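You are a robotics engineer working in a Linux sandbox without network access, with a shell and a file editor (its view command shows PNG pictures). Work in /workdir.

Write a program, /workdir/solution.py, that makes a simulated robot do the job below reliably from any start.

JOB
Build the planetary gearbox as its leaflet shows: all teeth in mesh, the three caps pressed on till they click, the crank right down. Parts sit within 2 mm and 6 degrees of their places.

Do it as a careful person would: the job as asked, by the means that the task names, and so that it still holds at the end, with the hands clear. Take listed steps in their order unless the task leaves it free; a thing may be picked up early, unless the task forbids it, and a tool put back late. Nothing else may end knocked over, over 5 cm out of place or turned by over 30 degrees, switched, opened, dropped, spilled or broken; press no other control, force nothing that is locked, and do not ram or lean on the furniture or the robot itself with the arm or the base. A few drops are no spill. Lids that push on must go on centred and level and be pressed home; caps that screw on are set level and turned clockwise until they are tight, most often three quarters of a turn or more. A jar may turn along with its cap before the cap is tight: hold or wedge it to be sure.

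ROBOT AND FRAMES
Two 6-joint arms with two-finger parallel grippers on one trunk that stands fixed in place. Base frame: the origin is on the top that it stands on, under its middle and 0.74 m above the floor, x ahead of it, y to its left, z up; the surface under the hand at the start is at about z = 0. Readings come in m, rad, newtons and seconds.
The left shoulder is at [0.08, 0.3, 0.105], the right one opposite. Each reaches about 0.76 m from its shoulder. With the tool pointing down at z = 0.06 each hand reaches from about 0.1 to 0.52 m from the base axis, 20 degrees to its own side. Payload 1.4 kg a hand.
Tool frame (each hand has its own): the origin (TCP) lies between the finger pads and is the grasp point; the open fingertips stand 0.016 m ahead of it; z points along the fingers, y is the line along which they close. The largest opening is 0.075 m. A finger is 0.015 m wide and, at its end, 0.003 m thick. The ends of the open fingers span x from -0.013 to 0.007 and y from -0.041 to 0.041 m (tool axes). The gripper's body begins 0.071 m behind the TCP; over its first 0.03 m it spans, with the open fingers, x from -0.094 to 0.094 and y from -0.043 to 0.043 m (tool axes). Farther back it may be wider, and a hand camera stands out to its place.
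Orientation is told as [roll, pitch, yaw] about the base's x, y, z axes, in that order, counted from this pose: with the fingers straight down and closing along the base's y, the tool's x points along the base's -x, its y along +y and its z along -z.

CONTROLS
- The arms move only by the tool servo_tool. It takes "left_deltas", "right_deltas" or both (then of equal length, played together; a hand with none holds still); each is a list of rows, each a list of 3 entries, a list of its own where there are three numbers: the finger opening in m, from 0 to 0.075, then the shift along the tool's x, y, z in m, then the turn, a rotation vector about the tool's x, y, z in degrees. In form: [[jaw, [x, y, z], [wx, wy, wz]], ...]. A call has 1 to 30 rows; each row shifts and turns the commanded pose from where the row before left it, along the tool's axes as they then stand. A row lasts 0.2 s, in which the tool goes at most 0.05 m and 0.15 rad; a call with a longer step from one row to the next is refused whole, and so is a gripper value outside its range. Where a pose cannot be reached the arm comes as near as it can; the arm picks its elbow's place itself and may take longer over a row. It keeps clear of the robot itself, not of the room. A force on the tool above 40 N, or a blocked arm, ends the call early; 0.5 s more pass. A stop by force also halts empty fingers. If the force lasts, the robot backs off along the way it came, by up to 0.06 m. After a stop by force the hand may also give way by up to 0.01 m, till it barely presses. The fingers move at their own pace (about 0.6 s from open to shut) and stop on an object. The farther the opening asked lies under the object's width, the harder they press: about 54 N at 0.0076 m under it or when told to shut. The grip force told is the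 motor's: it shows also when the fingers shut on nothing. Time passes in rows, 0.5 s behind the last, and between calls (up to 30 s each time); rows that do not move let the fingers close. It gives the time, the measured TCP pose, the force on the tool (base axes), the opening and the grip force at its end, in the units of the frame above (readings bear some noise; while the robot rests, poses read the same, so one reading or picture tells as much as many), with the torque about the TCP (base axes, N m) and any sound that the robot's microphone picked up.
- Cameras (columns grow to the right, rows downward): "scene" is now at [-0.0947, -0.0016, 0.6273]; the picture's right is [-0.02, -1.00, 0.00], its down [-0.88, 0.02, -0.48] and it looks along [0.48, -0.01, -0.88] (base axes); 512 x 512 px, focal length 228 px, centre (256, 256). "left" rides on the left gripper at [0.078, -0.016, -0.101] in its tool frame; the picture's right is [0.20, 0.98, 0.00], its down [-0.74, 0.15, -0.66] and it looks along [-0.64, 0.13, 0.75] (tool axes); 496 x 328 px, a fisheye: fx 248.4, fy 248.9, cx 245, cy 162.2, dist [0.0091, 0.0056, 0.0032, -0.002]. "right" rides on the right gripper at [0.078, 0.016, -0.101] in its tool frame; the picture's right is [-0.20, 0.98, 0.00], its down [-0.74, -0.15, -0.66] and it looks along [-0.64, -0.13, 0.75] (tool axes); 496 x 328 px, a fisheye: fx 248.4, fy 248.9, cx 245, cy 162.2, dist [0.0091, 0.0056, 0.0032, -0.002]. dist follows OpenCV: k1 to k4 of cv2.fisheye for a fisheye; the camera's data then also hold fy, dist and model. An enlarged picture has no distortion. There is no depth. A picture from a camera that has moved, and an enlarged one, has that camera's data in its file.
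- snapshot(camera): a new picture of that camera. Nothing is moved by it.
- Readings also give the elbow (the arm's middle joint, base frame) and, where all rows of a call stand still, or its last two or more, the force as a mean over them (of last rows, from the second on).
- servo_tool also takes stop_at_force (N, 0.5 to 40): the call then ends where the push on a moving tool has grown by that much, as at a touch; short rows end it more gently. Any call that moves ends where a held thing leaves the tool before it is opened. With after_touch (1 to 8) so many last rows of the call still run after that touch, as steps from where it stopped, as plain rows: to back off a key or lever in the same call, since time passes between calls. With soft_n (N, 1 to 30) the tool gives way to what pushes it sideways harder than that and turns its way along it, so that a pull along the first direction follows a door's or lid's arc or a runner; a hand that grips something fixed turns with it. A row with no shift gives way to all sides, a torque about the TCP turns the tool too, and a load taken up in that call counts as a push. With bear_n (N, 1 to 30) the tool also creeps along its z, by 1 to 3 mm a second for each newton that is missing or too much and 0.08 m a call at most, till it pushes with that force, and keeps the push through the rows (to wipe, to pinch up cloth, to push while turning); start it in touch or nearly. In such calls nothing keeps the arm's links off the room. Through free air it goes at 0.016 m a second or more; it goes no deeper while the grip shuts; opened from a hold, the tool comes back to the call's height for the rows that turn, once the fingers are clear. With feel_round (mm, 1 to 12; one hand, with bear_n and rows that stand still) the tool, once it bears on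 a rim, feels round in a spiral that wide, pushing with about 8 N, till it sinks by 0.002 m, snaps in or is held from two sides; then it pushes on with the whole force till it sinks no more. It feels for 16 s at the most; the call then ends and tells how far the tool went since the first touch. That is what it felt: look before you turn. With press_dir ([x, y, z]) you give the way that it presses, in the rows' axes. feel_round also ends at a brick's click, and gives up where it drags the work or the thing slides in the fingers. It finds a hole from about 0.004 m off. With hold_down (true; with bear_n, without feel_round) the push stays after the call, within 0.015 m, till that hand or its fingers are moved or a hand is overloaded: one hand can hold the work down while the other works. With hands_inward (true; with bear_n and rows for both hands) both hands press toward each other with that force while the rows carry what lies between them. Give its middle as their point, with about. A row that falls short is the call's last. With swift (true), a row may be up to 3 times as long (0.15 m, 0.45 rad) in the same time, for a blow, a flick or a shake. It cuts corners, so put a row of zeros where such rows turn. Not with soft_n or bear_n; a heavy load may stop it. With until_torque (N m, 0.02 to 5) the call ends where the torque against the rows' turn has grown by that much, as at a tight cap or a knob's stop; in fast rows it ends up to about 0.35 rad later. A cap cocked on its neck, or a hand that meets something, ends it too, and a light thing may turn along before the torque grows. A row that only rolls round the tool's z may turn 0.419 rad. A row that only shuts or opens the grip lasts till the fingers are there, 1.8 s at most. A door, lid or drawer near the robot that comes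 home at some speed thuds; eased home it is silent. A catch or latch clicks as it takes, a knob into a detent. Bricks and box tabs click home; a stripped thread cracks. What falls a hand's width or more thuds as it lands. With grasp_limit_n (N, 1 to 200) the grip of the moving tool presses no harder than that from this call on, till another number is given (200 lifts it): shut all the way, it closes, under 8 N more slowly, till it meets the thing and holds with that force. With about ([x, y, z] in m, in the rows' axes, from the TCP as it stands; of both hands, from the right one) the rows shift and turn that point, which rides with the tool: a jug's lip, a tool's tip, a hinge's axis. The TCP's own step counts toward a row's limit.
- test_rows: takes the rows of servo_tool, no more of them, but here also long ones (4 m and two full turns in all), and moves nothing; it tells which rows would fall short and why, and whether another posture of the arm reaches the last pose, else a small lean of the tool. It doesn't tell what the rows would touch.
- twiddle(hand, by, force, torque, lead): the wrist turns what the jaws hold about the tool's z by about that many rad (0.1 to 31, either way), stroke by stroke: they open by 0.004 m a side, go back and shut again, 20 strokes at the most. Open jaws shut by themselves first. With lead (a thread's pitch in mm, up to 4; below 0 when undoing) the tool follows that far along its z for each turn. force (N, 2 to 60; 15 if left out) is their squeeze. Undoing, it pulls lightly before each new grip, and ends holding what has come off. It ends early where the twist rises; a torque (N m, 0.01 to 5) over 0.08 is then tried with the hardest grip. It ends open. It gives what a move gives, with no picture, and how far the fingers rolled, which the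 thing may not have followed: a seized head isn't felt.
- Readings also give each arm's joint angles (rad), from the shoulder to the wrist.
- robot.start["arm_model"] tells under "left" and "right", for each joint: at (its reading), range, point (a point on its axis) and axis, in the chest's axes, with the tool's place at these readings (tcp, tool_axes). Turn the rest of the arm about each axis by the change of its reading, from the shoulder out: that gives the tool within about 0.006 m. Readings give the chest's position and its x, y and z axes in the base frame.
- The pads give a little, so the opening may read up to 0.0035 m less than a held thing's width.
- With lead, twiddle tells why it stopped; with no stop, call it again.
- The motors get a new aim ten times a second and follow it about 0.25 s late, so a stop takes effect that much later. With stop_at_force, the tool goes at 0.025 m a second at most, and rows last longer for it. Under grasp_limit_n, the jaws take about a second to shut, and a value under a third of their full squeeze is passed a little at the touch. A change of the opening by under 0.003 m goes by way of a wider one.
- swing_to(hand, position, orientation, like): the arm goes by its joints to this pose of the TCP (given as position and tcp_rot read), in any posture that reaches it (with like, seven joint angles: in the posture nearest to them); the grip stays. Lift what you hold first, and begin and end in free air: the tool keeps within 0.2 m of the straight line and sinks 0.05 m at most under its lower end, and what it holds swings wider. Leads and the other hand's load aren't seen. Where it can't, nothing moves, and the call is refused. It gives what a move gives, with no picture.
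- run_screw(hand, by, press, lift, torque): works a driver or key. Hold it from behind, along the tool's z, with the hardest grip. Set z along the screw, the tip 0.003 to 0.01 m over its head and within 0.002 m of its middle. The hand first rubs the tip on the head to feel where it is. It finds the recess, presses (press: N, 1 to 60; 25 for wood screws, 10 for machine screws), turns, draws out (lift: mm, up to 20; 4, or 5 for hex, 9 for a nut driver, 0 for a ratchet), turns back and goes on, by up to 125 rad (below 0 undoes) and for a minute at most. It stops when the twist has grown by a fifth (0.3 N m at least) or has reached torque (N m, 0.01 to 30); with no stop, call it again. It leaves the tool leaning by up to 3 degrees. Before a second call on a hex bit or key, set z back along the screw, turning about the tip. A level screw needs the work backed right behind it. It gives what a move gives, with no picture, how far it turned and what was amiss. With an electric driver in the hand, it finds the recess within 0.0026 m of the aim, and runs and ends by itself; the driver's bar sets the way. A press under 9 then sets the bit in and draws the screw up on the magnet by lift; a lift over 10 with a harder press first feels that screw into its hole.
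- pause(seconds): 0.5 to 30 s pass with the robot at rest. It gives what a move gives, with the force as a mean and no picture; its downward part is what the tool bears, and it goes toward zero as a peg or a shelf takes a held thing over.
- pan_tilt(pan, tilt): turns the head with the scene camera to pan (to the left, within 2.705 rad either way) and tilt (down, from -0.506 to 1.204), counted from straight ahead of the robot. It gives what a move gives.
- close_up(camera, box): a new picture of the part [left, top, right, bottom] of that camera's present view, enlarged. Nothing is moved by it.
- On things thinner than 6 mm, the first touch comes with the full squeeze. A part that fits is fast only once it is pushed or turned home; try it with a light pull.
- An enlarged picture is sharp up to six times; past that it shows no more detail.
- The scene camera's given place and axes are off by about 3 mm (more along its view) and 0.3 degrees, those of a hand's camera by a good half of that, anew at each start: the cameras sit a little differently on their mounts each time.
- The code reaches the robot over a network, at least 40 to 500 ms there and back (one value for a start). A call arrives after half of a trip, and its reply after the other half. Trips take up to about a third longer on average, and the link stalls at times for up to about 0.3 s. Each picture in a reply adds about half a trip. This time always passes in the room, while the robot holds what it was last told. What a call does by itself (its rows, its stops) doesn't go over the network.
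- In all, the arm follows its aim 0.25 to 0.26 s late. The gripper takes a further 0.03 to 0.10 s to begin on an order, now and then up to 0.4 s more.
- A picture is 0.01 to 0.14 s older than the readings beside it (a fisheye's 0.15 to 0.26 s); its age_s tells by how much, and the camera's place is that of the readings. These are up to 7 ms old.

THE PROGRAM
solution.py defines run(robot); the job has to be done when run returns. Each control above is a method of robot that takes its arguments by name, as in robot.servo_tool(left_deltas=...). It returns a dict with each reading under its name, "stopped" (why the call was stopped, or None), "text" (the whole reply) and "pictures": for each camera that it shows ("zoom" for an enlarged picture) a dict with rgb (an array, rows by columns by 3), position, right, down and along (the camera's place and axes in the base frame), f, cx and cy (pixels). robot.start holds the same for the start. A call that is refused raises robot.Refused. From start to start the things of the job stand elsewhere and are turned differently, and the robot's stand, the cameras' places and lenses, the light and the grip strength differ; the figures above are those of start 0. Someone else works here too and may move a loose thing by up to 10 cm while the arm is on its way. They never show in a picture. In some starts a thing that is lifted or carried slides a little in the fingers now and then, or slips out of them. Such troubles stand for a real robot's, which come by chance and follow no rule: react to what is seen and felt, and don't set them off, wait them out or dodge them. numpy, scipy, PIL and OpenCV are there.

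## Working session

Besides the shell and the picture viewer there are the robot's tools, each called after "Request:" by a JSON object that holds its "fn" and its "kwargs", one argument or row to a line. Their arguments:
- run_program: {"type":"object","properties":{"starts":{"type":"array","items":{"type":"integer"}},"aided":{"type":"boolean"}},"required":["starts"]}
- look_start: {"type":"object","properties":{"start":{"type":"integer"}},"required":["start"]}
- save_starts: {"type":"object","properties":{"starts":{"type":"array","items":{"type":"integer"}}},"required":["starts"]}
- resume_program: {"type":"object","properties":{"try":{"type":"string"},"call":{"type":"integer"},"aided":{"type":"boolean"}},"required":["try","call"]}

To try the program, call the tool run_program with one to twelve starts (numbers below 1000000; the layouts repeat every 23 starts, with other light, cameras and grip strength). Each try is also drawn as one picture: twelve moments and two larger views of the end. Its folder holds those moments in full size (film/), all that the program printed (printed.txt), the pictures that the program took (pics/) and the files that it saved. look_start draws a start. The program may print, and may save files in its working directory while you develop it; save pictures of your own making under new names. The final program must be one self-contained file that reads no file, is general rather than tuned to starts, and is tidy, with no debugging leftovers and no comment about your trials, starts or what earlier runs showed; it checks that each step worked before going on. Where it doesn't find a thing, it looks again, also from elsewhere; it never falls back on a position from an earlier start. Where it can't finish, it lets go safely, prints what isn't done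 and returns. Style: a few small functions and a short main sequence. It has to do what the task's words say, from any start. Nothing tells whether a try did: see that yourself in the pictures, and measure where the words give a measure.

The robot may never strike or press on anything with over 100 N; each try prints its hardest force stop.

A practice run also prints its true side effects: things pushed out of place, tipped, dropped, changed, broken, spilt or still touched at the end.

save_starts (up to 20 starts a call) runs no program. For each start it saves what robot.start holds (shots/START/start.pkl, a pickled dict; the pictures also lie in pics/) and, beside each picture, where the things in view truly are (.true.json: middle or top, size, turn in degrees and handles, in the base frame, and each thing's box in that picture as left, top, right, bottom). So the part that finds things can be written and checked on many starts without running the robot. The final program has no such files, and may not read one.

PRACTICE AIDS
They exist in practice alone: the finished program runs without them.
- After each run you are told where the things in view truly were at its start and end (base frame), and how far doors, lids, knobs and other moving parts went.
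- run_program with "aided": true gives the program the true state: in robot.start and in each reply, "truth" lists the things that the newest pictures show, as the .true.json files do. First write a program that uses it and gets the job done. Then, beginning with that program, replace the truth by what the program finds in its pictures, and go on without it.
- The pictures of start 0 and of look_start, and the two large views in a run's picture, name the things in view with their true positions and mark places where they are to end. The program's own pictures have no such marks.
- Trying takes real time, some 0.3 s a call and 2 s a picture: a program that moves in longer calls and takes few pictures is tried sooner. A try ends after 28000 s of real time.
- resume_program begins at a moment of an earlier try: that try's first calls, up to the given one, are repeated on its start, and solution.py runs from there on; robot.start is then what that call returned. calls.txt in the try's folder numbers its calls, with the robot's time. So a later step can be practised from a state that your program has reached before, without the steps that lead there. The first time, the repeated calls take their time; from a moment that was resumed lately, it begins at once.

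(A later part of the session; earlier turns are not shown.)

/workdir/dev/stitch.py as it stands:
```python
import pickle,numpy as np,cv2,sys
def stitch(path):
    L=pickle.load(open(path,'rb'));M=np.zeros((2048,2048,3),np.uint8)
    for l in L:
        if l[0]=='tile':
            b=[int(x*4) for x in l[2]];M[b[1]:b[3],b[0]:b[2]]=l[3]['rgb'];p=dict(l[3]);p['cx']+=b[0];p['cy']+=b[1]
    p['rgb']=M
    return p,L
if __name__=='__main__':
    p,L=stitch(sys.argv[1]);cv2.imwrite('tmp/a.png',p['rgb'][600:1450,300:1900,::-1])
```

```bash
cd /workdir && cat src/50_kinematics.py src/55_arm.py
```

```text
# ---------------------------------------------------------------- arm kinematics

UPPER_ARM, FOREARM, FOREARM_BEND, WRIST = 0.264, 0.25224, 0.2402, 0.074
SHOULDER_OUT, SHOULDER_UP = 0.02, 0.105
FINGERS_DOWN = ry(np.pi)
WRIST_TO_TOOL = FINGERS_DOWN @ frame((0.044, 0, 0.166))
LOWEST = np.array([-2.55, -1.5, 0.42, -1.51, -1.5, -2.03])
HIGHEST = np.array([2.55, 2.03, 3.02, 1.51, 1.5, 2.03])


def forward(foot, q):
    """Tool pose for the joint angles heading, shoulder, elbow, wrist pitch, wrist roll and spin."""
    fore, pitch = q[1] + q[2] - FOREARM_BEND, q[1] + q[2] + q[3] - np.pi
    out = SHOULDER_OUT + UPPER_ARM * np.sin(q[1]) + FOREARM * np.sin(fore) - WRIST * np.sin(pitch)
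    up = SHOULDER_UP + UPPER_ARM * np.cos(q[1]) + FOREARM * np.cos(fore) - WRIST * np.cos(pitch)
    return frame(foot) @ rz(q[0]) @ frame((out, 0, up)) @ ry(pitch) @ rx(q[4]) @ rz(q[5]) @ WRIST_TO_TOOL


def backward(foot, T):
    """Joint angles for a tool pose; beyond reach the arm comes out straight."""
    W = T @ inv(WRIST_TO_TOOL)
    x, y, z = W[:3, 3] - foot
    heading = np.arctan2(y, x)
    R = rz(-heading) @ W
    pitch, roll, spin = np.arctan2(R[0, 2], R[2, 2]), -np.arcsin(R[1, 2]), np.arctan2(R[1, 0], R[1, 1])
    out, up = np.hypot(x, y) - SHOULDER_OUT + WRIST * np.sin(pitch), z - SHOULDER_UP + WRIST * np.cos(pitch)
    bend = np.arccos(np.clip((out**2 + up**2 - UPPER_ARM**2 - FOREARM**2) / (2 * UPPER_ARM * FOREARM), -1, 1))
    shoulder = np.arctan2(out, up) - np.arctan2(FOREARM * np.sin(bend), UPPER_ARM + FOREARM * np.cos(bend))
    elbow = bend + FOREARM_BEND
    return np.array([heading, shoulder, elbow, pitch + np.pi - shoulder - elbow, roll, spin])


def jacobian(foot, q, point):
    """How a point that rides on the tool shifts and turns with each joint."""
    T = forward(foot, q)
    return np.array([between(frame(point), forward(foot, q + d) @ inv(T) @ frame(point)) for d in 1e-5 * np.eye(6)]).T / 1e-5
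# ---------------------------------------------------------------- moving an arm

OPEN, TRAVEL_HEIGHT = 0.075, 0.1
SLIDING_LAG = np.array([4, 10, 8, 4.5, 6, 6]) * 1e-3
STICKING_LAG = np.array([7, 14, 13, 8, 9, 9]) * 1e-3


def clearance(tool, width, opening, points):
    """How far the fingers, moving between two openings, and the gripper's body stay from the points."""
    x, y, z = apply(inv(tool), points).T / MM
    front, back, inner, outer = (np.interp(z, FINGER[:, 0], FINGER[:, k]) for k in (1, 2, 3, 4))
    fingers = [x - front, 0.74 * (back - x), width / 2 / MM + inner - abs(y), abs(y) - opening / 2 / MM - outer,
               6 * (z - 15.7)]
    body = [abs(x) - 94, abs(y) - 55, z + 71]
    return np.max(fingers, 0).min(initial=99) * MM, np.max(body, 0).min(initial=99) * MM


class Arm:
    """One arm with its hand camera. It learns the offsets of its joints' readings and of their aims."""

    def __init__(self, robot, side):
        self.robot, self.side, self.sign = robot, side, 1 if side == "left" else -1
        self.foot, self.offset, self.bias = np.array([0.06, 0.3 * self.sign, 0]), np.zeros(6), np.zeros(6)
        self.note(robot.start)
        self.aim, self.jaw, self.lens = self.q, OPEN, robot.start["pictures"][side]
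        self.mount, self.cast = inv(self.tool) @ camera_pose(self.lens), colour_cast(self.lens["rgb"], SHADED_WOOD)
        J = jacobian(self.foot, self.q, self.tool[:3, 3]) / np.repeat([6 * MM, 0.05], 3)[:, None]
        self.first_doubt = self.doubt = inv(J.T @ J + np.eye(6) / 0.05**2)

    @property
    def tool(self):
        return forward(self.foot, self.q + self.offset)

    def note(self, reply):
        angles = np.delete(reply[self.side + "_joint angles"], 2) - (0, 0, 0, 0, TAU / 4, 0)
        self.q = angles * (-self.sign, 1, 1, 1, self.sign, self.sign)
        self.gap, self.reply = reply[self.side + "_finger_gap"], reply

    def solve(self, tool):
        return backward(self.foot, tool) - self.offset

    def joints(self, tool):
        """Joint readings for a tool pose, with the fingers leaning outward if the reach asks for it."""
        axis = unit(np.cross(tool[:3, 3] - self.foot, UP))
        for lean in np.arange(0, 45) * DEG:
            q = self.solve(moved(tool, np.r_[0, 0, 0, lean * axis]))
            if q[2] > LOWEST[2] and q[3] < HIGHEST[3]:
                break
        return q.clip(LOWEST, HIGHEST)

    def play(self, aims, **options):
        """Sends the joints through a series of aims."""
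        rows = []
        for a, b in zip([self.aim, *aims], aims):
            step = between(forward(self.foot, a), forward(self.foot, b))
            count = int(max(norm(step[:3]) / 0.045, norm(step[3:]) / 0.14)) + 2
            poses = [forward(self.foot, q) for q in np.linspace(a, b, count)]
            steps = [twist(inv(A) @ B) for A, B in zip(poses, poses[1:])]
            rows += [[float(self.jaw), s[:3].tolist(), (s[3:] / DEG).tolist()] for s in steps]
        self.aim = aims[-1]
        for k in range(0, len(rows), 30):
            self.note(self.robot.servo_tool(**{self.side + "_deltas": rows[k:k + 30]}, **options))
            if self.reply["stopped"] or "out of reach" in self.reply["text"]:
                self.aim, self.bias = self.q, np.zeros(6)
                raise Trouble(f"the {self.side} arm stopped: {self.reply['stopped'] or 'out of reach'}")

    def follow(self, poses, free=True):
        """Goes through the poses, each joint's aim leading by what its friction holds back."""
        start, path = self.q, np.array([self.joints(T) for T in poses])
        way = ((path - np.vstack([[start] * 3, path])[:-3]) / 2e-3).clip(-1, 1)
        lag = (way[-1] * (self.aim - self.bias - start)).clip(SLIDING_LAG, STICKING_LAG)
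        self.play([*(path + self.bias + way * lag), path[-1] + self.bias + way[-1] * lag])
        if free:
            self.bias = self.bias + 0.2 * (self.aim - self.q - way[-1] * SLIDING_LAG - self.bias) * (abs(self.q - start) > 8e-3)

    def move(self, goal, pace=0.015, free=True):
        step = between(self.tool, goal)
        count = int(max(norm(step[:3]) / pace, norm(step[3:]) / 0.1)) + 1
        self.follow([moved(self.tool, step * t) for t in np.sin(np.linspace(0, TAU / 4, count + 1)[1:])**2], free)

    def settle(self, goal, tolerance):
        """Moves to a pose and corrects until the readings are within the tolerance."""
        for _ in range(5):
            self.move(goal)
            if norm(between(self.tool, goal)[:3]) < tolerance:
                break

    def rise(self):
        if self.tool[2, 3] < TRAVEL_HEIGHT - 5 * MM:
            self.move(overhead(self.tool))

    def polar(self, tool):
        """Bearing, distance and height of a pose from the foot, with the hand's lean and spin."""
        x, y, z = tool[:3, 3] - self.foot
        hand = rz(-np.arctan2(y, x)) @ tool @ FINGERS_DOWN
        return np.r_[np.arctan2(y, x), np.hypot(x, y), z, twist(hand @ rz(-yaw(hand)))[3:], yaw(hand)]

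    def sweep(self, goal, obstacles):
        """Swings round the foot to a pose, on a path that bulges away from the obstacles."""
        first, last = self.polar(self.tool), self.polar(goal)
        count = int(max(abs(last - first) / (0.08, 0.025, 0.025, 0.08, 0.08, 0.08, 0.1))) + 2
        shares = np.sin(np.linspace(0, TAU / 4, count + 1)[1:, None])**2
        options = []
        for bulge in (0, -0.03, 0.03, -0.06, 0.06, -0.1, 0.1):
            way = first + shares * (last - first) + bulge * np.sin(np.pi * shares) * np.eye(7)[1]
            poses = [frame(self.foot) @ rz(w[0]) @ frame((w[1], 0, w[2])) @ turn(w[3:6]) @ rz(w[6]) @ FINGERS_DOWN
                     for w in way]
            room = np.array([min(clearance(forward(self.foot, self.joints(T) + self.offset), 0, self.jaw, obstacles))
                             for T in poses])
            options.append((np.square((0.02 - room).clip(0)).sum(), poses))
            if options[-1][0] == 0:
                break
        self.follow(min(options, key=lambda option: option[0])[1])

    def set_jaw(self, opening):
        self.jaw = np.clip(opening, 0, OPEN)
        self.play([self.q + self.bias] * 3)

    def picture(self, points, margin):
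        """An enlarged picture of the points from the hand camera."""
        seen = apply(inv(self.tool @ self.mount), points)
        angle = np.arctan2(norm(seen[:, :2], axis=1), seen[:, 2])[:, None]
        uv = self.lens["f"] * angle * unit(seen[:, :2]) + (self.lens["cx"], self.lens["cy"])
        limit = np.array(self.lens["rgb"].shape[1::-1])
        low, high = uv.min(0).clip(0, limit), uv.max(0).clip(0, limit)
        half = np.clip(max(high - low) / 2 + self.lens["f"] * margin / norm(seen.mean(0)), 38, 125)
        middle = ((low + high) / 2).clip(half, limit - half)
        return self.robot.close_up(camera=self.side, box=np.r_[middle - half, middle + half].tolist())["pictures"]["zoom"]

    def look(self, points, margin):
        return View(self.picture(points, margin), self.tool @ self.mount, self.cast)

    def fingers(self):
        return finger_mesh(self.gap), self.tool

    def find_own_fingers(self):
        """Corrects the camera's place on the hand by where it sees the fingers."""
        mesh, tool = self.fingers()
        view = self.look(apply(tool, mesh.vertices[mesh.vertices[:, 2] > -0.02]), 12 * MM)
        found = fit(mesh, slide(mesh, tool, view, (), 8 * MM), [view], (), (14, 8, 5, 3, 2), np.repeat([3e-3, 3e-4], 3))
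        if found.score > 0.4:
            self.mount = inv(found.pose) @ view.pose
        return found.score > 0.4

    def level_by(self, part):
        """Learns joint offsets from a part just seen that is known to lie flat; gives the correction of all just seen."""
        before = self.tool
        miss = np.r_[part.floor - part.pose[2, 3], np.cross(part.pose[:3, 2], UP)[:2]]
        noise = np.diag(np.square([8 * MM if part.floor else MM, *[3e-3 + 0.1 * MM / part.kind.radius] * 2]))
        H, doubt = jacobian(self.foot, self.q + self.offset, part.pose[:3, 3])[2:5], self.doubt + 0.03 * self.first_doubt
        trust = inv(H @ doubt @ H.T + noise)
        if miss @ trust @ miss < 50:
            gain = doubt @ H.T @ trust
            self.offset, doubt = self.offset + gain @ miss, 0.97 * (doubt - gain @ H @ doubt)
        self.doubt = doubt
        return self.tool @ inv(before)


def overhead(tool):
    return raised(tool, max(0, TRAVEL_HEIGHT - tool[2, 3]))
```

```bash
cd /workdir && cat src/60_bench.py src/65_steps.py src/70_plan.py
```

```text
# ---------------------------------------------------------------- what is known of the bench

PARKING = [{"left": (0.9, 0.4, 1.25), "right": (-2.3, 0.4, 1.25)},
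           {"left": (2.2, 0.4, 1.25), "right": (-1.2, -0.5, 2.0)},
           {"left": (1.2, -0.5, 2.0), "right": (0.3, 0.1, 1.45)}]


def column(x, y, radius, height):
    return lathe([(radius, z) for z in range(0, height + 1, 10)], 24, (x, y)).reshape(-1, 3)


ROBOT_POINTS = np.vstack([column(0, 0, 52, 20), column(0, 0, 30, 350),
                          *[column(60, y, 45, 150) for y in (300, -300)]])


class Bench:
    """The arms, the base with the parts fitted so far, the loose parts, and what else is in the way."""

    def __init__(self, robot):
        self.robot, self.arms = robot, [Arm(robot, "left"), Arm(robot, "right")]
        self.base, self.fitted, self.loose, self.pegs = None, [], [], []
        self.clutter, self.vacant = np.zeros((0, 3)), None

    def assembly(self):
        return [self.base, *self.fitted]

    def obstacles(self, but=None):
        parts = [part for part in self.assembly() + self.loose if part and part is not but]
        return np.vstack([ROBOT_POINTS, self.clutter, *[part.points for part in parts]])

    def travel(self, arm, goal):
        points = self.obstacles()
        arm.rise()
        arm.sweep(goal, points[points[:, 2] > 0.065])

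    def park(self, arm, variant=0):
        q = np.r_[PARKING[variant][arm.side], 1.45, 0, 0]
        if abs(q - arm.q).max() > 0.15:
            self.travel(arm, forward(arm.foot, q + arm.offset))

    def approach(self, arm, tool):
        """Brings one arm above a pose, with the other out of its way."""
        self.park(self.arms[arm is self.arms[0]])
        self.travel(arm, overhead(tool))

    def panorama(self):
        """The table as the scene camera sees it, put together from enlarged tiles."""
        whole = self.robot.start["pictures"]["scene"]
        view, size = View(whole, camera_pose(whole)), len(whole["rgb"])
        uv = view.project(frame(), np.mgrid[-0.04:0.56:0.02, -0.72:0.48:0.02, 0:1].reshape(3, -1).T)
        rgb = np.zeros((4 * size, 4 * size, 3), np.uint8)
        for i, j in np.unique(uv[view.covers(uv)] * 4 // size, axis=0).astype(int) * size:
            tile = self.robot.close_up(camera="scene", box=[int(v) // 4 for v in (i, j, i + size, j + size)])["pictures"]["zoom"]
            rgb[j:j + size, i:i + size] = tile["rgb"]
            whole = dict(tile, rgb=rgb, cx=tile["cx"] + i, cy=tile["cy"] + j)
        return View(whole, camera_pose(whole), colour_cast(rgb))

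    def survey(self, wanted, variant=0):
        """Parks the arms and finds the base and the wanted kinds of part with the scene camera."""
        for arm in self.arms:
            self.park(arm, variant)
        self.read(Plan(self.panorama()), wanted)

    def read(self, plan, wanted):
        bases = find(BASE, plan)
        if not bases:
            raise Trouble("the base is not to be seen")
        found, untouched = bases[0].pose, not self.fitted
        self.base = self.base or Part(BASE, found, 0.0)
        self.put_base(frame((*found[:2, 3], 0)) @ rz(yaw(found)))
        self.loose = []
        for kind in dict.fromkeys(wanted):
            parts = [Part(kind, raised(f.pose, -found[2, 3])) for f in find(kind, plan, floor=kind.peg) if f.score > 0.6]
            for part in parts if untouched else ():
                lay_flat(part, plan.view)
            self.loose += [part for part in parts if self.is_new(part)][:wanted.count(kind)]
        self.pegs += [part.middle for part in self.loose if part.floor]
        self.map_clutter(plan)

    def loose_part(self, kind, wanted):
        """The part of a kind that is nearest to the base; if none is known, the table is searched."""
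        for variant in range(len(PARKING) + 1):
            parts = [part for part in self.loose if part.kind is kind]
            if parts:
                return min(parts, key=lambda part: norm(part.middle - self.base.middle))
            if variant < len(PARKING):
                self.survey(wanted, variant)
        raise Trouble(f"no {kind.name} is to be seen")

    def is_new(self, part, but=None):
        twins = [o for o in self.fitted + self.loose if o.kind.colour == part.kind.colour and o.kind is not RING and o is not but]
        return norm(part.middle - self.base.middle) < 0.56 and all(norm((part.middle - o.middle)[:2]) > 0.013 for o in twins)

    def map_clutter(self, plan):
        """Takes what is neither wood nor a known part for an obstacle; the leaflets rise from their edges."""
        other = np.uint8(plan.seen & ~plan.masks["wood"])
        eye = plan.view.pose[:3, 3]
        for points in (part.points[::5] for part in self.assembly() + self.loose):
            for i, j in (shadow(points, eye) - TABLE_CORNER) / MM:
                cv2.circle(other, (int(j), int(i)), 10, 0, -1)
        other = cv2.morphologyEx(cv2.morphologyEx(other, cv2.MORPH_OPEN, np.ones((5, 5))), cv2.MORPH_CLOSE, np.ones((9, 9)))
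        self.vacant = cv2.distanceTransform(np.uint8(plan.seen & (other == 0)), cv2.DIST_L2, 5) * MM
        _, labels, boxes, _ = cv2.connectedComponentsWithStats(other)
        leaflet = (boxes[:, 4] > 5000) & (boxes[:, 1] * MM + TABLE_CORNER[0] > 0.3)
        heights = np.where(leaflet[labels], 2.0 * np.cumsum(leaflet[labels], 0), 30 * other)[::4, ::4] * MM
        self.clutter = np.c_[np.argwhere(heights) * 4 * MM + TABLE_CORNER, heights[heights > 0].clip(0, 0.27)]

    def put_base(self, pose):
        change = pose @ inv(self.base.pose)
        for part in self.assembly():
            part.pose = change @ part.pose

    def screens(self, arm, part, also=()):
        """What may hide a part from a hand camera."""
        near = self.assembly() if norm(part.middle - self.base.middle) < 0.2 else []
        return [arm.fingers()] + [(other.kind.mesh, other.pose) for other in [*also, *near] if other is not part]

    def track(self, arm, part, views, within, also=()):
        """Where a part is in the hand camera's views, given that it is about where it was."""
        mesh, screens = part.kind.mesh, self.screens(arm, part, also)
        found = fit(mesh, slide(mesh, part.pose, views[0], screens, within), views, screens)
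        if found.score < 0.45:
            raise Trouble(f"the {part.kind.name} is not where it was")
        return found.pose

    def see_base(self, arm, views, within, also=()):
        self.put_base(slide(BASE.mesh, self.base.pose, views[0], self.screens(arm, self.base, also), within))
        self.put_base(self.track(arm, self.base, views, 4 * MM, also))
        correction = arm.level_by(self.base)
        self.put_base(correction @ self.base.pose)
        for view in views:
            view.pose = correction @ view.pose

    def see_fitted(self, arm, views, kind, also=()):
        for part in self.fitted:
            if part.kind is kind:
                fits = [fit(kind.mesh, part.pose @ rz(a), views, self.screens(arm, part, also), (6, 3, 2)) for a in kind.spins(10 * DEG)]
                part.pose = max(fits, key=lambda f: f.score).pose


def lay_flat(part, view):
    """Sets a part that the scene camera saw about level exactly onto the table or its peg."""
    kind, eye = part.kind, view.pose[:3, 3]
    if tilt(part.pose) < 6 * DEG or kind is CAP:
        part.floor = kind.peg if part.pose[2, 3] > kind.peg / 2 else 0.0
        middle = eye + (part.middle - eye) * (part.floor + kind.middle[2] - eye[2]) / (part.middle[2] - eye[2])
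        part.pose = frame(middle) @ rz(yaw(part.pose)) @ frame(-kind.middle)
# ---------------------------------------------------------------- the leaflet's steps

POSTS = [frame(apply(rz(TAU / 4 + k * TAU / 3), (33.75 * MM, 0, 0))) for k in range(3)]


def bearing_of(pose):
    return np.arctan2(pose[1, 3], pose[0, 3])


class Step:
    """One part to fit: the height of its place, that at which it first meets anything, and that at which it is let go."""

    def __init__(self, kind, height, entry, let_go=0.0, post=frame()):
        self.kind, self.entry, self.let_go, self.seat = kind, entry * MM, let_go * MM, raised(post, height * MM)
        self.meets = {PLANET: RING, SUN: PLANET, CRANK: SUN}.get(kind)

    def places(self, bench):
        """All poses in which the part sits right, its teeth in the gaps of those already fitted."""
        def fitted(kind):
            return [inv(bench.base.pose) @ part.pose for part in bench.fitted if part.kind is kind]

        seat, count = self.seat, self.kind.repeats or 24
        if self.kind is PLANET:
            ring = fitted(RING)[0]
            outward = bearing_of(seat - ring)
            seat = seat @ rz(outward + (42 * (yaw(ring) - outward) + np.pi) / 15)
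        elif self.kind is SUN:
            phases = [27 * bearing_of(planet) - 15 * yaw(planet) for planet in fitted(PLANET)]
            seat, count = seat @ rz(np.angle(np.exp(1j * np.array(phases)).sum()) / 12), 12
        elif self.kind is CRANK:
            sun = fitted(SUN)[0]
            seat, count = frame((*apply(sun, 0.05 * UP)[:2], 0)) @ seat @ rz(yaw(sun)), 6
        return [bench.base.pose @ seat @ rz(k * TAU / count) for k in range(count)]

    def nearest_place(self, bench, pose):
        return min(self.places(bench), key=lambda place: abs(yaw(inv(place) @ pose)))


STEPS = [Step(BEARING, 8.5, 2.8), Step(RING, 16, 6.1), *[Step(PLANET, 16, 29, 7.5, post) for post in POSTS],
         Step(SUN, 9, 14.2), Step(CARRIER, 31, 32, 0.5), *[Step(CAP, 35.5, 9.5, 0, post) for post in POSTS],
         Step(CRANK, 51, 12)]
# ---------------------------------------------------------------- choosing an arm and a grasp

Grasp = namedtuple("Grasp", "pose width cost")
Move = namedtuple("Move", "cost arm grasp goal")
SPREAD, RELEASE = 12 * MM, 6 * MM
JOINT_MARGIN = np.array([0.05, 0.05, 0.15, 0.03, 0.1, 0.15])
BODY_CORNERS = np.array([(x, y, -71) for x in (-94, 94) for y in (-45, 45)]) * MM


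def grasps(part):
    """Tool poses, in a part's axes, that hold it with the hand coming from above."""
    for (point, heading, depth, width) in part.kind.holds:
        upright = frame(point * MM) @ rz(heading)
        if abs((part.pose @ upright)[2, 1]) > 0.35:
            continue
        for lean in np.arange(-180, 180, 10 if tilt(part.pose) < 1 else 5) * DEG:
            tip = np.array([1 - 3 * np.sin(2 * lean), 0, 15.7 - depth + 2.5 * abs(np.sin(2 * lean))]) * MM
            pose = upright @ ry(lean) @ FINGERS_DOWN @ frame(-tip)
            if (part.pose @ pose)[2, 2] < -0.7:
                hidden = apply(inv(pose), part.kind.middle)[0] < -0.024
                yield Grasp(pose, width * MM, 100 * (np.sin(lean) / depth)**2 + 2 * hidden)


def strain(arm, tool, width, opening, headroom, obstacles):
    """How awkward it is to work at a tool pose; infinite if joints or obstacles forbid it."""
    low = arm.solve(tool)
    for q in (low, arm.solve(raised(tool, headroom))):
        if (q < LOWEST + JOINT_MARGIN).any() or (q > HIGHEST - JOINT_MARGIN).any():
            return np.inf
    fingers, body = clearance(tool, width, opening, obstacles)
    body = min(body, apply(tool, BODY_CORNERS)[:, 2].min() - 3 * MM)
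    if fingers < 0 or body < 6 * MM:
        return np.inf
    return (max(0, 2 - fingers / (3 * MM))**2 + max(0, 2 - body / 0.015)**2 + 4 * max(0, 0.9 - low[2])
            + (low[5] / 1.8)**4 + 2 * (1 - tool[2, 2]**2) + 20 * tool[2, 1]**2)


def nearby(points, pose):
    return points[norm(points[:, :2] - pose[:2, 3], axis=1) < 0.11 + points[:, 2].clip(0, 0.15)]


def ways_to_take(bench, part, obstacles):
    points, options = nearby(obstacles, part.pose), list(grasps(part))
    moves = [Move(g.cost + strain(arm, part.pose @ g.pose, g.width, g.width + SPREAD, 0.012, points)
                  + 0.5 * min(1, 3 * norm(twist(inv(arm.tool) @ overhead(part.pose @ g.pose)))), arm, g, None)
             for arm in bench.arms for g in options]
    return sorted((move for move in moves if move.cost < np.inf), key=lambda move: move.cost)


def direct_move(bench, part, step, obstacles):
    """The best way to take a part and put it in its place with one grasp, if there is one."""
    goals, best, known = step.places(bench), Move(np.inf, None, None, None), {}
    points = nearby(obstacles, goals[0])
    for cost, arm, grasp, _ in ways_to_take(bench, part, obstacles):
        for goal in goals if cost < best.cost else ():
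            tool = raised(goal, step.let_go) @ grasp.pose
            key = arm, tuple(np.round(tool[:3], 2).flat)
            if key not in known:
                known[key] = 1.5 * strain(arm, tool, grasp.width, grasp.width + RELEASE, step.entry - step.let_go + 3 * MM, points)
            if cost + known[key] < best.cost:
                best = Move(cost + known[key], arm, grasp, goal)
    return best if best.arm else None


def vacant_spots(bench, part, arm):
    """Free places on the table for a part, within reach of this arm and of the one nearest to the base."""
    cells = np.argwhere(bench.vacant[::20, ::20] > part.kind.radius + 0.012) * 20 * MM + TABLE_CORNER
    room = KDTree(bench.obstacles(part)[:, :2]).query(cells)[0] - part.kind.radius
    for peg in bench.pegs:
        room = np.minimum(room, norm(cells - peg[:2], axis=1) - 0.1 - part.kind.radius)
    fitter = min(bench.arms, key=lambda a: abs(norm(a.foot - bench.base.middle) - 0.3))
    cost = 0.2 * norm(cells - part.middle[:2], axis=1) + 2 * (0.04 - room).clip(0)
    cost += sum((abs(norm(cells - a.foot[:2], axis=1) - 0.3) - 0.08).clip(0) for a in (arm, fitter))
    return [cells[k] for k in np.argsort(cost) if room[k] > 0.01][:16:2]


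def ways_to_right(bench, part, obstacles):
    """Ways to take a part, each with an attitude that the hand can lean it to and in which it falls upright."""
    ways = []
    for move in ways_to_take(bench, part, obstacles):
        poses = [ry(lean * DEG) @ FINGERS_DOWN @ inv(move.grasp.pose) for lean in range(-50, 51, 2)]
        amiss = abs(np.array([tilt(T) for T in poses]) - part.kind.rest_tilt) / DEG
        best = np.argmin(amiss + 0.6 * (abs(np.arange(-50, 51, 2)) / 40)**10)
        if amiss[best] < (10 if part.kind.rest_tilt else 30) or tilt(part.pose) > 135 * DEG:
            ways.append((move._replace(cost=move.cost + amiss[best]), poses[best]))
    return sorted(ways, key=lambda way: way[0].cost)


def detour_move(bench, part, step):
    """The best way to put a part down elsewhere, or more upright, so that it can be taken anew."""
    kind, points, moves = part.kind, bench.obstacles(part), []
    righting = ways_to_right(bench, part, points)
    ways = righting or [(move, part.pose) for move in ways_to_take(bench, part, points)]
    for arm in bench.arms:
        for spot in vacant_spots(bench, part, arm):
            near = nearby(points, frame((*spot, 0)))
            for (cost, _, grasp, _), attitude in [way for way in ways if way[0].arm is arm][:4]:
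                foot = np.r_[apply(attitude, kind.middle)[:2], apply(attitude, kind.mesh.vertices)[:, 2].min()]
                for goal in (frame((*spot, 0)) @ rz(k * TAU / 12) @ frame(-foot) @ attitude for k in range(12)):
                    down = strain(arm, goal @ grasp.pose, grasp.width, grasp.width + SPREAD, 0.012, near)
                    moves += [Move(cost + down, arm, grasp, goal)] * bool(down < np.inf)
    if not moves:
        raise Trouble(f"no way to take the {kind.name}")
    moves.sort(key=lambda move: move.cost)
    for k in np.unique(np.geomspace(1, len(moves), 20).astype(int)) - 1:
        after = Part(kind, moves[k].goal)
        if direct_move(bench, after, step, points) if righting else ways_to_right(bench, after, points):
            return moves[k]
    return moves[0]
```

```bash
cd /workdir && cat src/80_skills.py dev/log.py dev/run1.py dev/common.py
```

```text
# ---------------------------------------------------------------- taking a part

def best_move(bench, part, step):
    return direct_move(bench, part, step, bench.obstacles(part)) or detour_move(bench, part, step)


def spot(bench, arm, part):
    """Finds a loose part under the hand."""
    for margin in (0.025, 0.12):
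        plan = Plan(arm.look(part.points, margin))
        found = [Part(part.kind, f.pose) for f in find(part.kind, plan, bench.screens(arm, part), part.points[:, 2].min())]
        found = [new for new in found if bench.is_new(new, part)]
        if found:
            new = min(found, key=lambda new: norm(new.middle - part.middle))
            part.floor = part.floor if norm(new.middle - part.middle) < 0.03 else None
            part.pose = new.pose
            if part.floor is not None:
                part.pose = arm.level_by(part) @ part.pose
            return
    bench.loose.remove(part)
    raise Trouble(f"the {part.kind.name} is gone")


def go_to(bench, part, step):
    """Brings the best arm above a part and gives the move, planned on what its hand camera sees."""
    move = best_move(bench, part, step)
    for _ in range(4):
        arm = move.arm
        arm.jaw = OPEN
        bench.approach(arm, part.pose @ move.grasp.pose)
        spot(bench, arm, part)
        move = best_move(bench, part, step)
        way = between(arm.tool, overhead(part.pose @ move.grasp.pose))
        if move.arm is arm and norm(way[:2]) < 0.04 and abs(way[5]) < 0.6:
            return move
    raise Trouble(f"no hand gets above the {part.kind.name}")


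def take(bench, arm, part, grasp):
    """Steers the open fingers round a part, grips it and lifts it."""
    arm.jaw = grasp.width + SPREAD
    above = part.points[:, 2].max() - (part.pose @ grasp.pose)[2, 3] + 0.022
    for height, tolerance in ((above, 2.5 * MM), (0, max(0.9 * MM, 0.05 * part.kind.radius))):
        for _ in range(4):
            arm.settle(raised(part.pose @ grasp.pose, height), 0.7 * tolerance)
            part.pose = bench.track(arm, part, [arm.look(part.points, 8 * MM)], 8 * MM)
            if norm(between(arm.tool, raised(part.pose @ grasp.pose, height))[:3]) < min(tolerance, height + 1.2 * MM):
                break
    part.floor = None
    arm.set_jaw(grasp.width - 8 * MM)
    hold = Hold(bench, arm, part, grasp)
    arm.move(raised(arm.tool, 0.014), 4 * MM, free=False)
    arm.rise()
    return hold


class Hold:
    """A part in a hand."""

    def __init__(self, bench, arm, part, grasp):
        self.bench, self.arm, self.part, self.width, self.in_hand = bench, arm, part, grasp.width, inv(grasp.pose)
        self.check()

    def check(self):
        self.part.pose = self.arm.tool @ self.in_hand
        if self.arm.gap < self.width - 5.5 * MM:
            raise Trouble(f"the {self.part.kind.name} is not in the hand")

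    def tool_for(self, pose):
        return pose @ inv(self.in_hand)

    def see_part(self, view):
        self.part.pose = self.bench.track(self.arm, self.part, [view], 6 * MM)
        self.in_hand = inv(self.arm.tool) @ self.part.pose

    def see_both(self, within=6 * MM):
        """Measures the part in the hand and the base under it."""
        self.check()
        views = [self.arm.look(self.bench.base.points, 5 * MM), self.arm.look(self.part.points, 10 * MM)]
        self.see_part(views[1])
        self.bench.see_base(self.arm, views, within, [self.part])
        self.check()
        return views

    def let_go(self, opening):
        self.arm.set_jaw(self.width + opening)
        self.arm.move(raised(self.arm.tool, 0.012), 5 * MM, free=False)


# ---------------------------------------------------------------- putting it in its place

def put_down(hold, goal):
    """Sets the held part on the table, to be taken anew."""
    arm = hold.arm
    hold.bench.approach(arm, hold.tool_for(goal))
    hold.check()
    hold.see_part(arm.look(hold.part.points, 10 * MM))
    arm.move(hold.tool_for(raised(goal, 8 * MM)))
    arm.move(hold.tool_for(raised(goal, -2 * MM)), 2 * MM, free=False)
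    hold.check()
    hold.let_go(SPREAD)


def line_up(hold, step, goal):
    """Brings the held part just above its place, square and in step with the teeth; gives the place on the base."""
    bench, arm = hold.bench, hold.arm
    bench.approach(arm, hold.tool_for(goal))
    place = inv(bench.base.pose) @ goal
    hold.see_both(0.025)
    arm.move(hold.tool_for(raised(bench.base.pose @ place, step.entry + 0.012)))
    views = hold.see_both()
    bench.see_fitted(arm, views, step.meets, [hold.part])
    place = inv(bench.base.pose) @ step.nearest_place(bench, bench.base.pose @ place)
    for _ in range(6):
        arm.settle(hold.tool_for(bench.base.pose @ raised(place, step.entry + 2.5 * MM)), 0.6 * MM)
        hold.see_both()
        miss = twist(inv(bench.base.pose @ place) @ hold.part.pose)
        note("hover", miss, arm)
        if norm(miss[:2]) < 0.6 * MM and norm(miss[3:]) < 1.2 * DEG:
            break
    return place


def lower(hold, step, place):
    """Lowers the held part into its place in short steps, correcting its course after each."""
    bench, arm, stuck = hold.bench, hold.arm, 0
    height = (inv(bench.base.pose @ place) @ hold.part.pose)[2, 3]
    while height > step.let_go + 0.7 * MM and stuck < 4:
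        aim = max(height - (4 + 2 * stuck) * MM, step.let_go - (1 + 3 * stuck) * MM)
        arm.move(hold.tool_for(bench.base.pose @ raised(place, aim)), 2 * MM, free=False)
        hold.see_both()
        before, height = height, (inv(bench.base.pose @ place) @ hold.part.pose)[2, 3]
        note("lower", twist(inv(bench.base.pose @ place) @ hold.part.pose), arm)
        stuck = stuck + 1 if before - height < 0.8 * MM else 0


def inspect(bench, arm, part, step):
    """Whether a part that was let go sits in its place."""
    arm.jaw = OPEN
    arm.move(raised(arm.tool, part.points[:, 2].max() + 0.022 - arm.tool[2, 3]))
    views = [arm.look(bench.base.points, 5 * MM), arm.look(part.points, 14 * MM)]
    bench.see_base(arm, views, 6 * MM, [part])
    part.pose = bench.track(arm, part, views[1:], 8 * MM)
    miss = twist(inv(step.nearest_place(bench, part.pose)) @ part.pose)
    note("sits", miss, arm)
    return norm(miss[:2]) < 1.5 * MM and abs(miss[2]) < 1.3 * MM and norm(miss[3:5]) < 3.5 * DEG


def attempt(bench, step, wanted):
    """One go at a step; true if its part now sits in its place."""
    part = bench.loose_part(step.kind, wanted)
    direct, (_, arm, grasp, goal) = None, go_to(bench, part, step)
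    hold = take(bench, arm, part, grasp)
    if norm(goal[:2, 3] - bench.base.pose[:2, 3]) > 0.05:
        put_down(hold, goal)
        return False
    lower(hold, step, line_up(hold, step, goal))
    hold.let_go(RELEASE)
    if not inspect(bench, arm, part, step):
        return False
    bench.loose.remove(part)
    bench.fitted.append(part)
    return True
import pickle, time, traceback
np.set_printoptions(precision=1, suppress=True, linewidth=200, floatmode='fixed')
DEV = dict(n=0, step='', log=open('looks.pkl', 'wb'), txt=open('dev.txt', 'w'))
def say(*a):
    print(*a, file=DEV['txt'], flush=True)
def note(tag, miss, arm):
    r = arm.reply
    say('  ', tag, '#%d' % DEV['n'], miss[:3] * 1e3, miss[3:] / DEG, 'F', np.array(r[arm.side + '_wrist_force']), 'lag', np.round((arm.aim - arm.q - arm.bias) * 1e3).astype(int), 'gap %.1f' % (arm.gap * 1e3), 's %.2f %.2f' % (DEV.get('spart', 0), DEV.get('sbase', 0)))
_track = Bench.track
def track(self, arm, part, views, within, also=()):
    DEV['n'] += 1; guess = part.pose; pose = None
    try:
        pose = _track(self, arm, part, views, within, also)
        return pose
    finally:
        DEV['sbase' if part.kind is BASE else 'spart'] = DEV['score']
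        pickle.dump(dict(n=DEV['n'], step=DEV['step'], kind=part.kind.name, guess=guess, pose=pose, score=DEV['score'], gap=arm.gap, tool=arm.tool, q=arm.q, side=arm.side,
            views=[(cv2.imencode('.png', v.rgb.astype(np.uint8))[1], v.f, v.centre, v.pose, v.cast) for v in views],
            others=[(o.kind.name, o.pose) for o in [*also, *self.assembly()] if o is not part]), DEV['log']); DEV['log'].flush()
Bench.track = track
_fit = fit
def fit(*a, **k):
    r = _fit(*a, **k); DEV['score'] = r.score
    return r
_note = Arm.note
def armnote(self, reply):
    _note(self, reply)
    d = norm(forward(self.foot, self.q)[:3, 3] - reply[self.side + '_position'])
    if d > 2e-3: say('FK mismatch', d)
    extra = {k: v for k, v in reply.items() if not k.startswith(('left', 'right', 'chest', 'head', 'text', 'time', 'truth', 'pictures', 'arm_model')) and v}
    if extra: say('   t%.0f' % reply['time'], extra)
Arm.note = armnote
_take = take
def take(bench, arm, part, grasp):
    say('  take', arm.side, part.pose[:3, 3] * 1e3, 'tilt %.0f lean %.0f' % (tilt(part.pose) / DEG, 180 - tilt(grasp.pose) / DEG), 'off', arm.offset / DEG, 'bias', arm.bias * 1e3, 't%.0f cpu%.0f' % (arm.reply['time'], time.process_time()))
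    return _take(bench, arm, part, grasp)
def run(robot):
    bench = Bench(robot)
    for arm in bench.arms:
        say('fingers', arm.find_own_fingers())
    for k, step in enumerate(STEPS):
        DEV['step'] = k
        for tries in range(3):
            say(k, step.kind.name)
            try:
                if attempt(bench, step, [s.kind for s in STEPS[k:]]):
                    break
            except Trouble as e:
                say('TROUBLE', e)
                return
        else:
            return
_run = run
def run(robot):
    try: _run(robot)
    except Exception: say(traceback.format_exc()[-900:])
import sys;sys.path[:0]=['/workdir','/workdir/dev']
from core import *
import pickle,json,time,glob
from stitch import stitch
from vis import save
np.set_printoptions(precision=2,suppress=True,linewidth=200)
NAMES={'gearbox base':'base','red-sealed bearing':'bearing','ring gear':'ring','planet gear':'planet','sun gear':'sun','three-armed carrier':'carrier','post cap':'cap','crank':'crank'}
def truth(start):
    out=[]
    for t in json.load(open(f'/workdir/shots/{start%23}/pics/000_scene.true.json'))['things']:
        if t['name'] in NAMES:
            k=NAMES[t['name']];T=frame([*t['centre'][:2],max(0,t['foot_top_z'][0])])@rz(t['yaw']*DEG)
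            if k=='crank':T=T@frame((-.022,0,0))
            if k=='carrier':T=T@frame((0,-.013,0))
            out.append((k,T,t['tilt']))
    return out
def overlay(view,items,scale=1.5,others=(),gamma=1):
    im=cv2.resize((255*(view.rgb/255)**gamma).astype(np.uint8),None,fx=scale,fy=scale,interpolation=cv2.INTER_CUBIC)
    for k,(m,T) in enumerate(items):
        P,n,_=m.outline(T,view,[x for j,x in enumerate(items) if j!=k]+list(others))
        for u in (view.project(T,P)+0.5)*scale-0.5:
            cv2.circle(im,tuple(int(x) for x in np.round(u*16)),9,[(0,255,0),(0,255,255),(255,0,255)][k%3],-1,cv2.LINE_AA,4)
    return im
def read_tool(reply, side):
    R = Rotation.from_euler("xyz", reply[side + "_tcp_rot"]).as_matrix()
    return frame(reply[side + "_position"], R) @ FINGERS_DOWN
```

View /workdir/runs/013_start1/film.png

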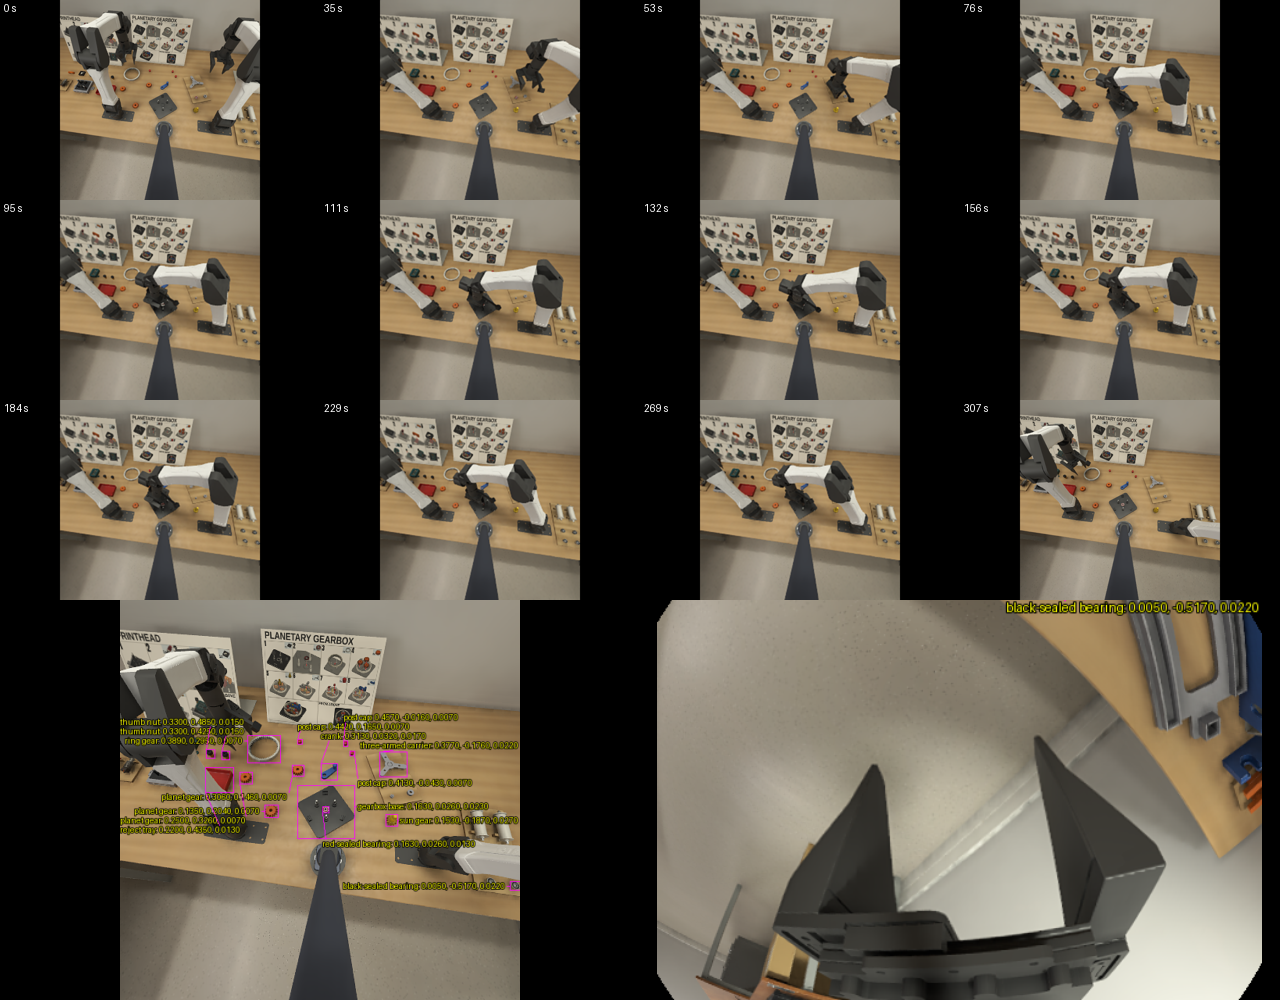

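```bash
cd /workdir && ls runs/013_start1 runs/013_start6 runs/013_start6/pics; ls runs/013_start1/pics | tail -12; cat runs/013_start1/dev.txt runs/013_start6/dev.txt; cat tools/mont.py; grep -n "def save" -A12 dev/vis.py
```

```text
runs/013_start1:
calls.txt
dev.txt
film
film.png
looks.pkl
pics
printed.txt
solution.py

runs/013_start6:
calls.txt
dev.txt
film
film.png
looks.pkl
pics
printed.txt
solution.py

runs/013_start6/pics:
000_left.json
000_left.png
000_right.json
000_right.png
000_scene.json
000_scene.png
001_zoom.json
001_zoom.png
002_zoom.json
002_zoom.png
007_zoom.json
007_zoom.png
008_zoom.json
008_zoom.png
009_zoom.json
009_zoom.png
010_zoom.json
010_zoom.png
011_zoom.json
011_zoom.png
012_zoom.json
012_zoom.png
013_zoom.json
013_zoom.png
014_zoom.json
014_zoom.png
015_zoom.json
015_zoom.png
016_zoom.json
016_zoom.png
019_zoom.json
019_zoom.png
021_zoom.json
021_zoom.png
259_zoom.json
259_zoom.png
260_zoom.json
260_zoom.png
265_zoom.json
265_zoom.png
266_zoom.json
266_zoom.png
272_zoom.json
272_zoom.png
273_zoom.json
273_zoom.png
fingers True
fingers True
0 bearing
  take right [ 244.0 -184.3   17.3] tilt 0 lean 0 off [-0.2 -0.7  0.4 -0.9  0.5  0.1] bias [ 0.8  0.4  1.8 -0.7  0.0 -0.6] t38 cpu12
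   hover #9 [-0.5  1.6  5.4] [-2.5 -1.9  0.8] F [-0.1 -0.9 -0.9] lag [  3   0 -12  12  -5  -2] gap 20.4 s 0.57 0.72
   hover #11 [0.0 0.0 5.7] [-0.4  0.1 -0.1] F [-0.5 -0.9 -1.5] lag [-6  5 -5 10 10  6] gap 20.4 s 0.62 0.72
   lower #13 [1.3 0.0 3.5] [ 0.2 -0.2  0.2] F [-0.4  2.1  1.2] lag [ -3  -8  20 -12  10   8] gap 20.4 s 0.58 0.49
   lower #15 [1.6 0.1 3.1] [ 0.4 -0.5 -0.4] F [-0.5 -0.1  5.4] lag [  3  18  13  -8  -6 -12] gap 20.4 s 0.59 0.71
   lower #17 [ 1.4 -0.0  3.3] [ 0.2 -0.3 -1.4] F [1.3 0.0 6.1] lag [  4  27  20 -16   0   8] gap 20.4 s 0.60 0.71
   lower #19 [ 1.1 -0.2  3.6] [ 0.0 -0.2 -0.6] F [0.2 1.1 8.0] lag [  5  26  30 -30   1  12] gap 20.4 s 0.61 0.71
   lower #21 [ 1.3 -0.2  3.3] [ 0.1 -0.5 -0.9] F [1.3 1.7 9.9] lag [  6  25  38 -39   2  13] gap 20.4 s 0.61 0.72
   sits #23 [ 0.4 -0.0  2.1] [-0.2 -5.0  1.9] F [ 0.2  0.1 -0.8] lag [  0 -16  -7   9   2   0] gap 75.0 s 0.47 0.72
0 bearing
  take right [160.2  29.2  11.6] tilt 3 lean 0 off [ 0.2  1.2 -0.3  0.5 -0.6  0.3] bias [ 2.3 -3.3  0.6 -0.3  1.0 -0.0] t100 cpu15
   hover #34 [ 1.0 -0.2  5.3] [-0.1  0.0 -0.6] F [ 0.0 -0.6 -0.2] lag [ -1 -14  -3  -1   6  -1] gap 20.4 s 0.62 0.72
   hover #36 [ 0.2 -2.0  3.6] [-0.4  0.2  0.3] F [0.3 1.0 1.0] lag [ 3 -5  1  7 -1 -1] gap 20.4 s 0.67 0.72
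   hover #38 [-0.1  0.1  4.9] [ 0.1 -0.0  0.1] F [-0.8 -1.3 -0.6] lag [  4 -10  -6  -2  -6  -4] gap 20.4 s 0.62 0.71
   lower #40 [0.2 2.1 3.3] [ 0.6 -0.1  0.6] F [ 0.8 -0.1  3.6] lag [ 0 15 11 -3  1 -4] gap 20.4 s 0.62 0.69
   lower #42 [0.2 2.1 3.3] [ 0.6 -0.2  0.6] F [-0.3 -0.2  4.6] lag [ -3  21  18  -8  -1 -10] gap 20.4 s 0.62 0.70
   lower #44 [0.2 2.1 3.2] [ 0.7 -0.1 -0.5] F [-1.6 -0.7  6.5] lag [ -3  24  25 -18   1 -14] gap 20.4 s 0.62 0.69
   lower #46 [0.3 2.0 3.3] [ 0.7 -0.1  0.1] F [0.1 2.0 8.2] lag [  1  27  28 -23  -2   9] gap 20.4 s 0.62 0.69
   lower #48 [0.3 2.0 3.2] [ 0.9 -0.1 -0.1] F [-0.5  0.9  9.1] lag [  0  30  30 -30  -5  -2] gap 20.4 s 0.62 0.70
   sits #50 [0.5 1.8 1.8] [10.5 -3.7  2.4] F [-0.7 -0.5 -0.5] lag [ 0 -4 -4  4  0  0] gap 74.8 s 0.53 0.67
0 bearing
  take right [161.4  31.3   7.9] tilt 11 lean 10 off [ 0.2  1.2 -0.5  0.7 -0.5  0.4] bias [ 1.8 -4.9  3.2 -1.3 -0.3  0.4] t189 cpu19
   hover #61 [-0.3 -1.5  6.8] [1.8 2.7 1.2] F [ 0.1  1.6 -1.8] lag [ -5 -10  -1  -4   5  -3] gap 20.6 s 0.69 0.78
   hover #63 [1.3 1.3 3.6] [ 1.0 -0.3 -0.0] F [ 0.3  1.2 -0.1] lag [  2 -16   6  -4  -4   0] gap 20.6 s 0.68 0.73
   hover #65 [0.3 0.7 5.5] [-0.0 -0.1  0.3] F [-0.5 -0.2 -0.8] lag [  3 -10   9  -5  -2  -4] gap 20.6 s 0.66 0.73
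   hover #67 [-1.1 -0.4  4.7] [-0.3  0.3  0.6] F [ 0.4 -0.6 -1.2] lag [ 1 -9 -3 -1  2 -2] gap 20.6 s 0.68 0.73
   hover #69 [-1.6 -1.5  3.4] [-0.4  0.2  0.3] F [-0.6  1.6  0.3] lag [ -1 -17   7  -1  -1  -4] gap 20.6 s 0.65 0.74
   hover #71 [ 1.2 -0.2  3.8] [ 0.1 -0.1 -0.1] F [0.9 2.1 0.2] lag [  0 -11   4   1   1  -2] gap 20.6 s 0.68 0.76
   lower #73 [ 1.0 -1.0  3.4] [-0.2  0.1 -0.4] F [0.1 0.9 3.7] lag [  3  13  13 -14   7   0] gap 20.6 s 0.70 0.77
   lower #75 [ 1.0 -1.1  3.2] [ 0.0 -0.2 -0.6] F [ 1.1 -0.9  4.2] lag [  5  18  28 -32  -2   6] gap 20.6 s 0.66 0.75
   lower #77 [ 0.9 -1.2  3.1] [ 0.1 -0.3 -1.0] F [-0.3 -0.5  3.6] lag [  7  27  24 -30   5   9] gap 20.6 s 0.66 0.75
   lower #79 [ 0.4 -1.8  3.5] [-0.7  0.4  0.5] F [1.7 1.5 6.8] lag [  7  27  28 -38   4   6] gap 20.6 s 0.71 0.73
   sits #81 [-0.0  0.3  0.1] [ 0.1 -0.1 -0.1] F [-1.0 -3.1  0.0] lag [ 2  2  5  0  0 -2] gap 75.0 s 0.78 0.73
1 ring gear
TROUBLE the ring gear is gone
fingers True
fingers True
0 bearing
  take right [ 229.8 -421.5   17.9] tilt 0 lean 0 off [-0.7 -0.3  0.2 -0.4  1.7  0.4] bias [ 1.3  3.0  1.2 -1.6  0.4 -0.4] t30 cpu11
TROUBLE the bearing is not where it was
import sys
from PIL import Image, ImageDraw
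def mont(out, files, cols=2, scale=1.0):
    ims=[Image.open(f).convert('RGB') for f in files]
    ims=[i.resize((int(i.width*scale),int(i.height*scale)),Image.LANCZOS) for i in ims]
    w=max(i.width for i in ims);h=max(i.height for i in ims)
    rows=(len(ims)+cols-1)//cols
    M=Image.new('RGB',(w*cols,h*rows))
    for k,i in enumerate(ims):
        M.paste(i,((k%cols)*w,(k//cols)*h))
        ImageDraw.Draw(M).text(((k%cols)*w+3,(k//cols)*h+3),'/'.join(files[k].split('/')[-3::2]),fill=(255,255,0))
    M.save(out)
if __name__=='__main__':
    mont(sys.argv[1],sys.argv[4:],int(sys.argv[2]),float(sys.argv[3]))
108:def save(name,ims,cols=2):
109-    ims=list(ims)
110-    h=max(i.shape[0] for i in ims);w=max(i.shape[1] for i in ims)
111-    M=np.zeros((h*((len(ims)+cols-1)//cols),w*cols,3),np.uint8)
112-    for k,i in enumerate(ims):M[k//cols*h:k//cols*h+i.shape[0],k%cols*w:k%cols*w+i.shape[1]]=i
113-    cv2.imwrite(name,M[...,::-1])
114-def bundle(build,par,free,views,Ts,iters=6,reaches=(10,6,4,3,2,2,2,2,2,2),others=None):
115-    par=dict(par)
116-    for it in range(iters):
117-        m=build(**par)
118-        dV=[(build(**{**par,k:par[k]+0.01}).V-m.V)/0.01 for k in free]
119-        rows=[];rs=[];ws=[];nf=len(free)
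120-        for i,v in enumerate(views):
```

```bash
cd /workdir && python3 tools/mont.py tmp/a.png 2 1.2 runs/013_start1/pics/272_zoom.png runs/013_start1/pics/273_zoom.png runs/013_start6/pics/019_zoom.png runs/013_start6/pics/021_zoom.png; cat runs/013_start6/calls.txt | cut -c1-200; head -8 runs/013_start1/calls.txt | cut -c1-250;  tail -9 runs/013_start1/calls.txt | cut -c1-250
```

```text
1 0.1 s close_up
2 0.4 s close_up
3 4.0 s servo_tool
4 10.7 s servo_tool
5 11.7 s servo_tool
6 11.8 s close_up
7 12.2 s close_up
8 12.5 s close_up
9 12.7 s close_up
10 12.9 s close_up
11 13.1 s close_up
12 13.3 s close_up
13 13.6 s close_up
14 13.8 s close_up
15 14.0 s close_up
16 29.5 s servo_tool
17 29.7 s close_up
18 31.9 s servo_tool
19 32.1 s close_up
1 0.2 s close_up
2 0.8 s close_up
3 4.7 s servo_tool
4 11.6 s servo_tool
5 12.6 s servo_tool
6 13.0 s close_up
7 13.5 s close_up
8 14.0 s close_up
231 287.4 s servo_tool
232 287.8 s close_up
233 288.3 s close_up
234 290.7 s servo_tool
235 297.6 s servo_tool
236 301.8 s servo_tool
237 305.1 s servo_tool
238 305.4 s close_up
239 306.2 s close_up
```

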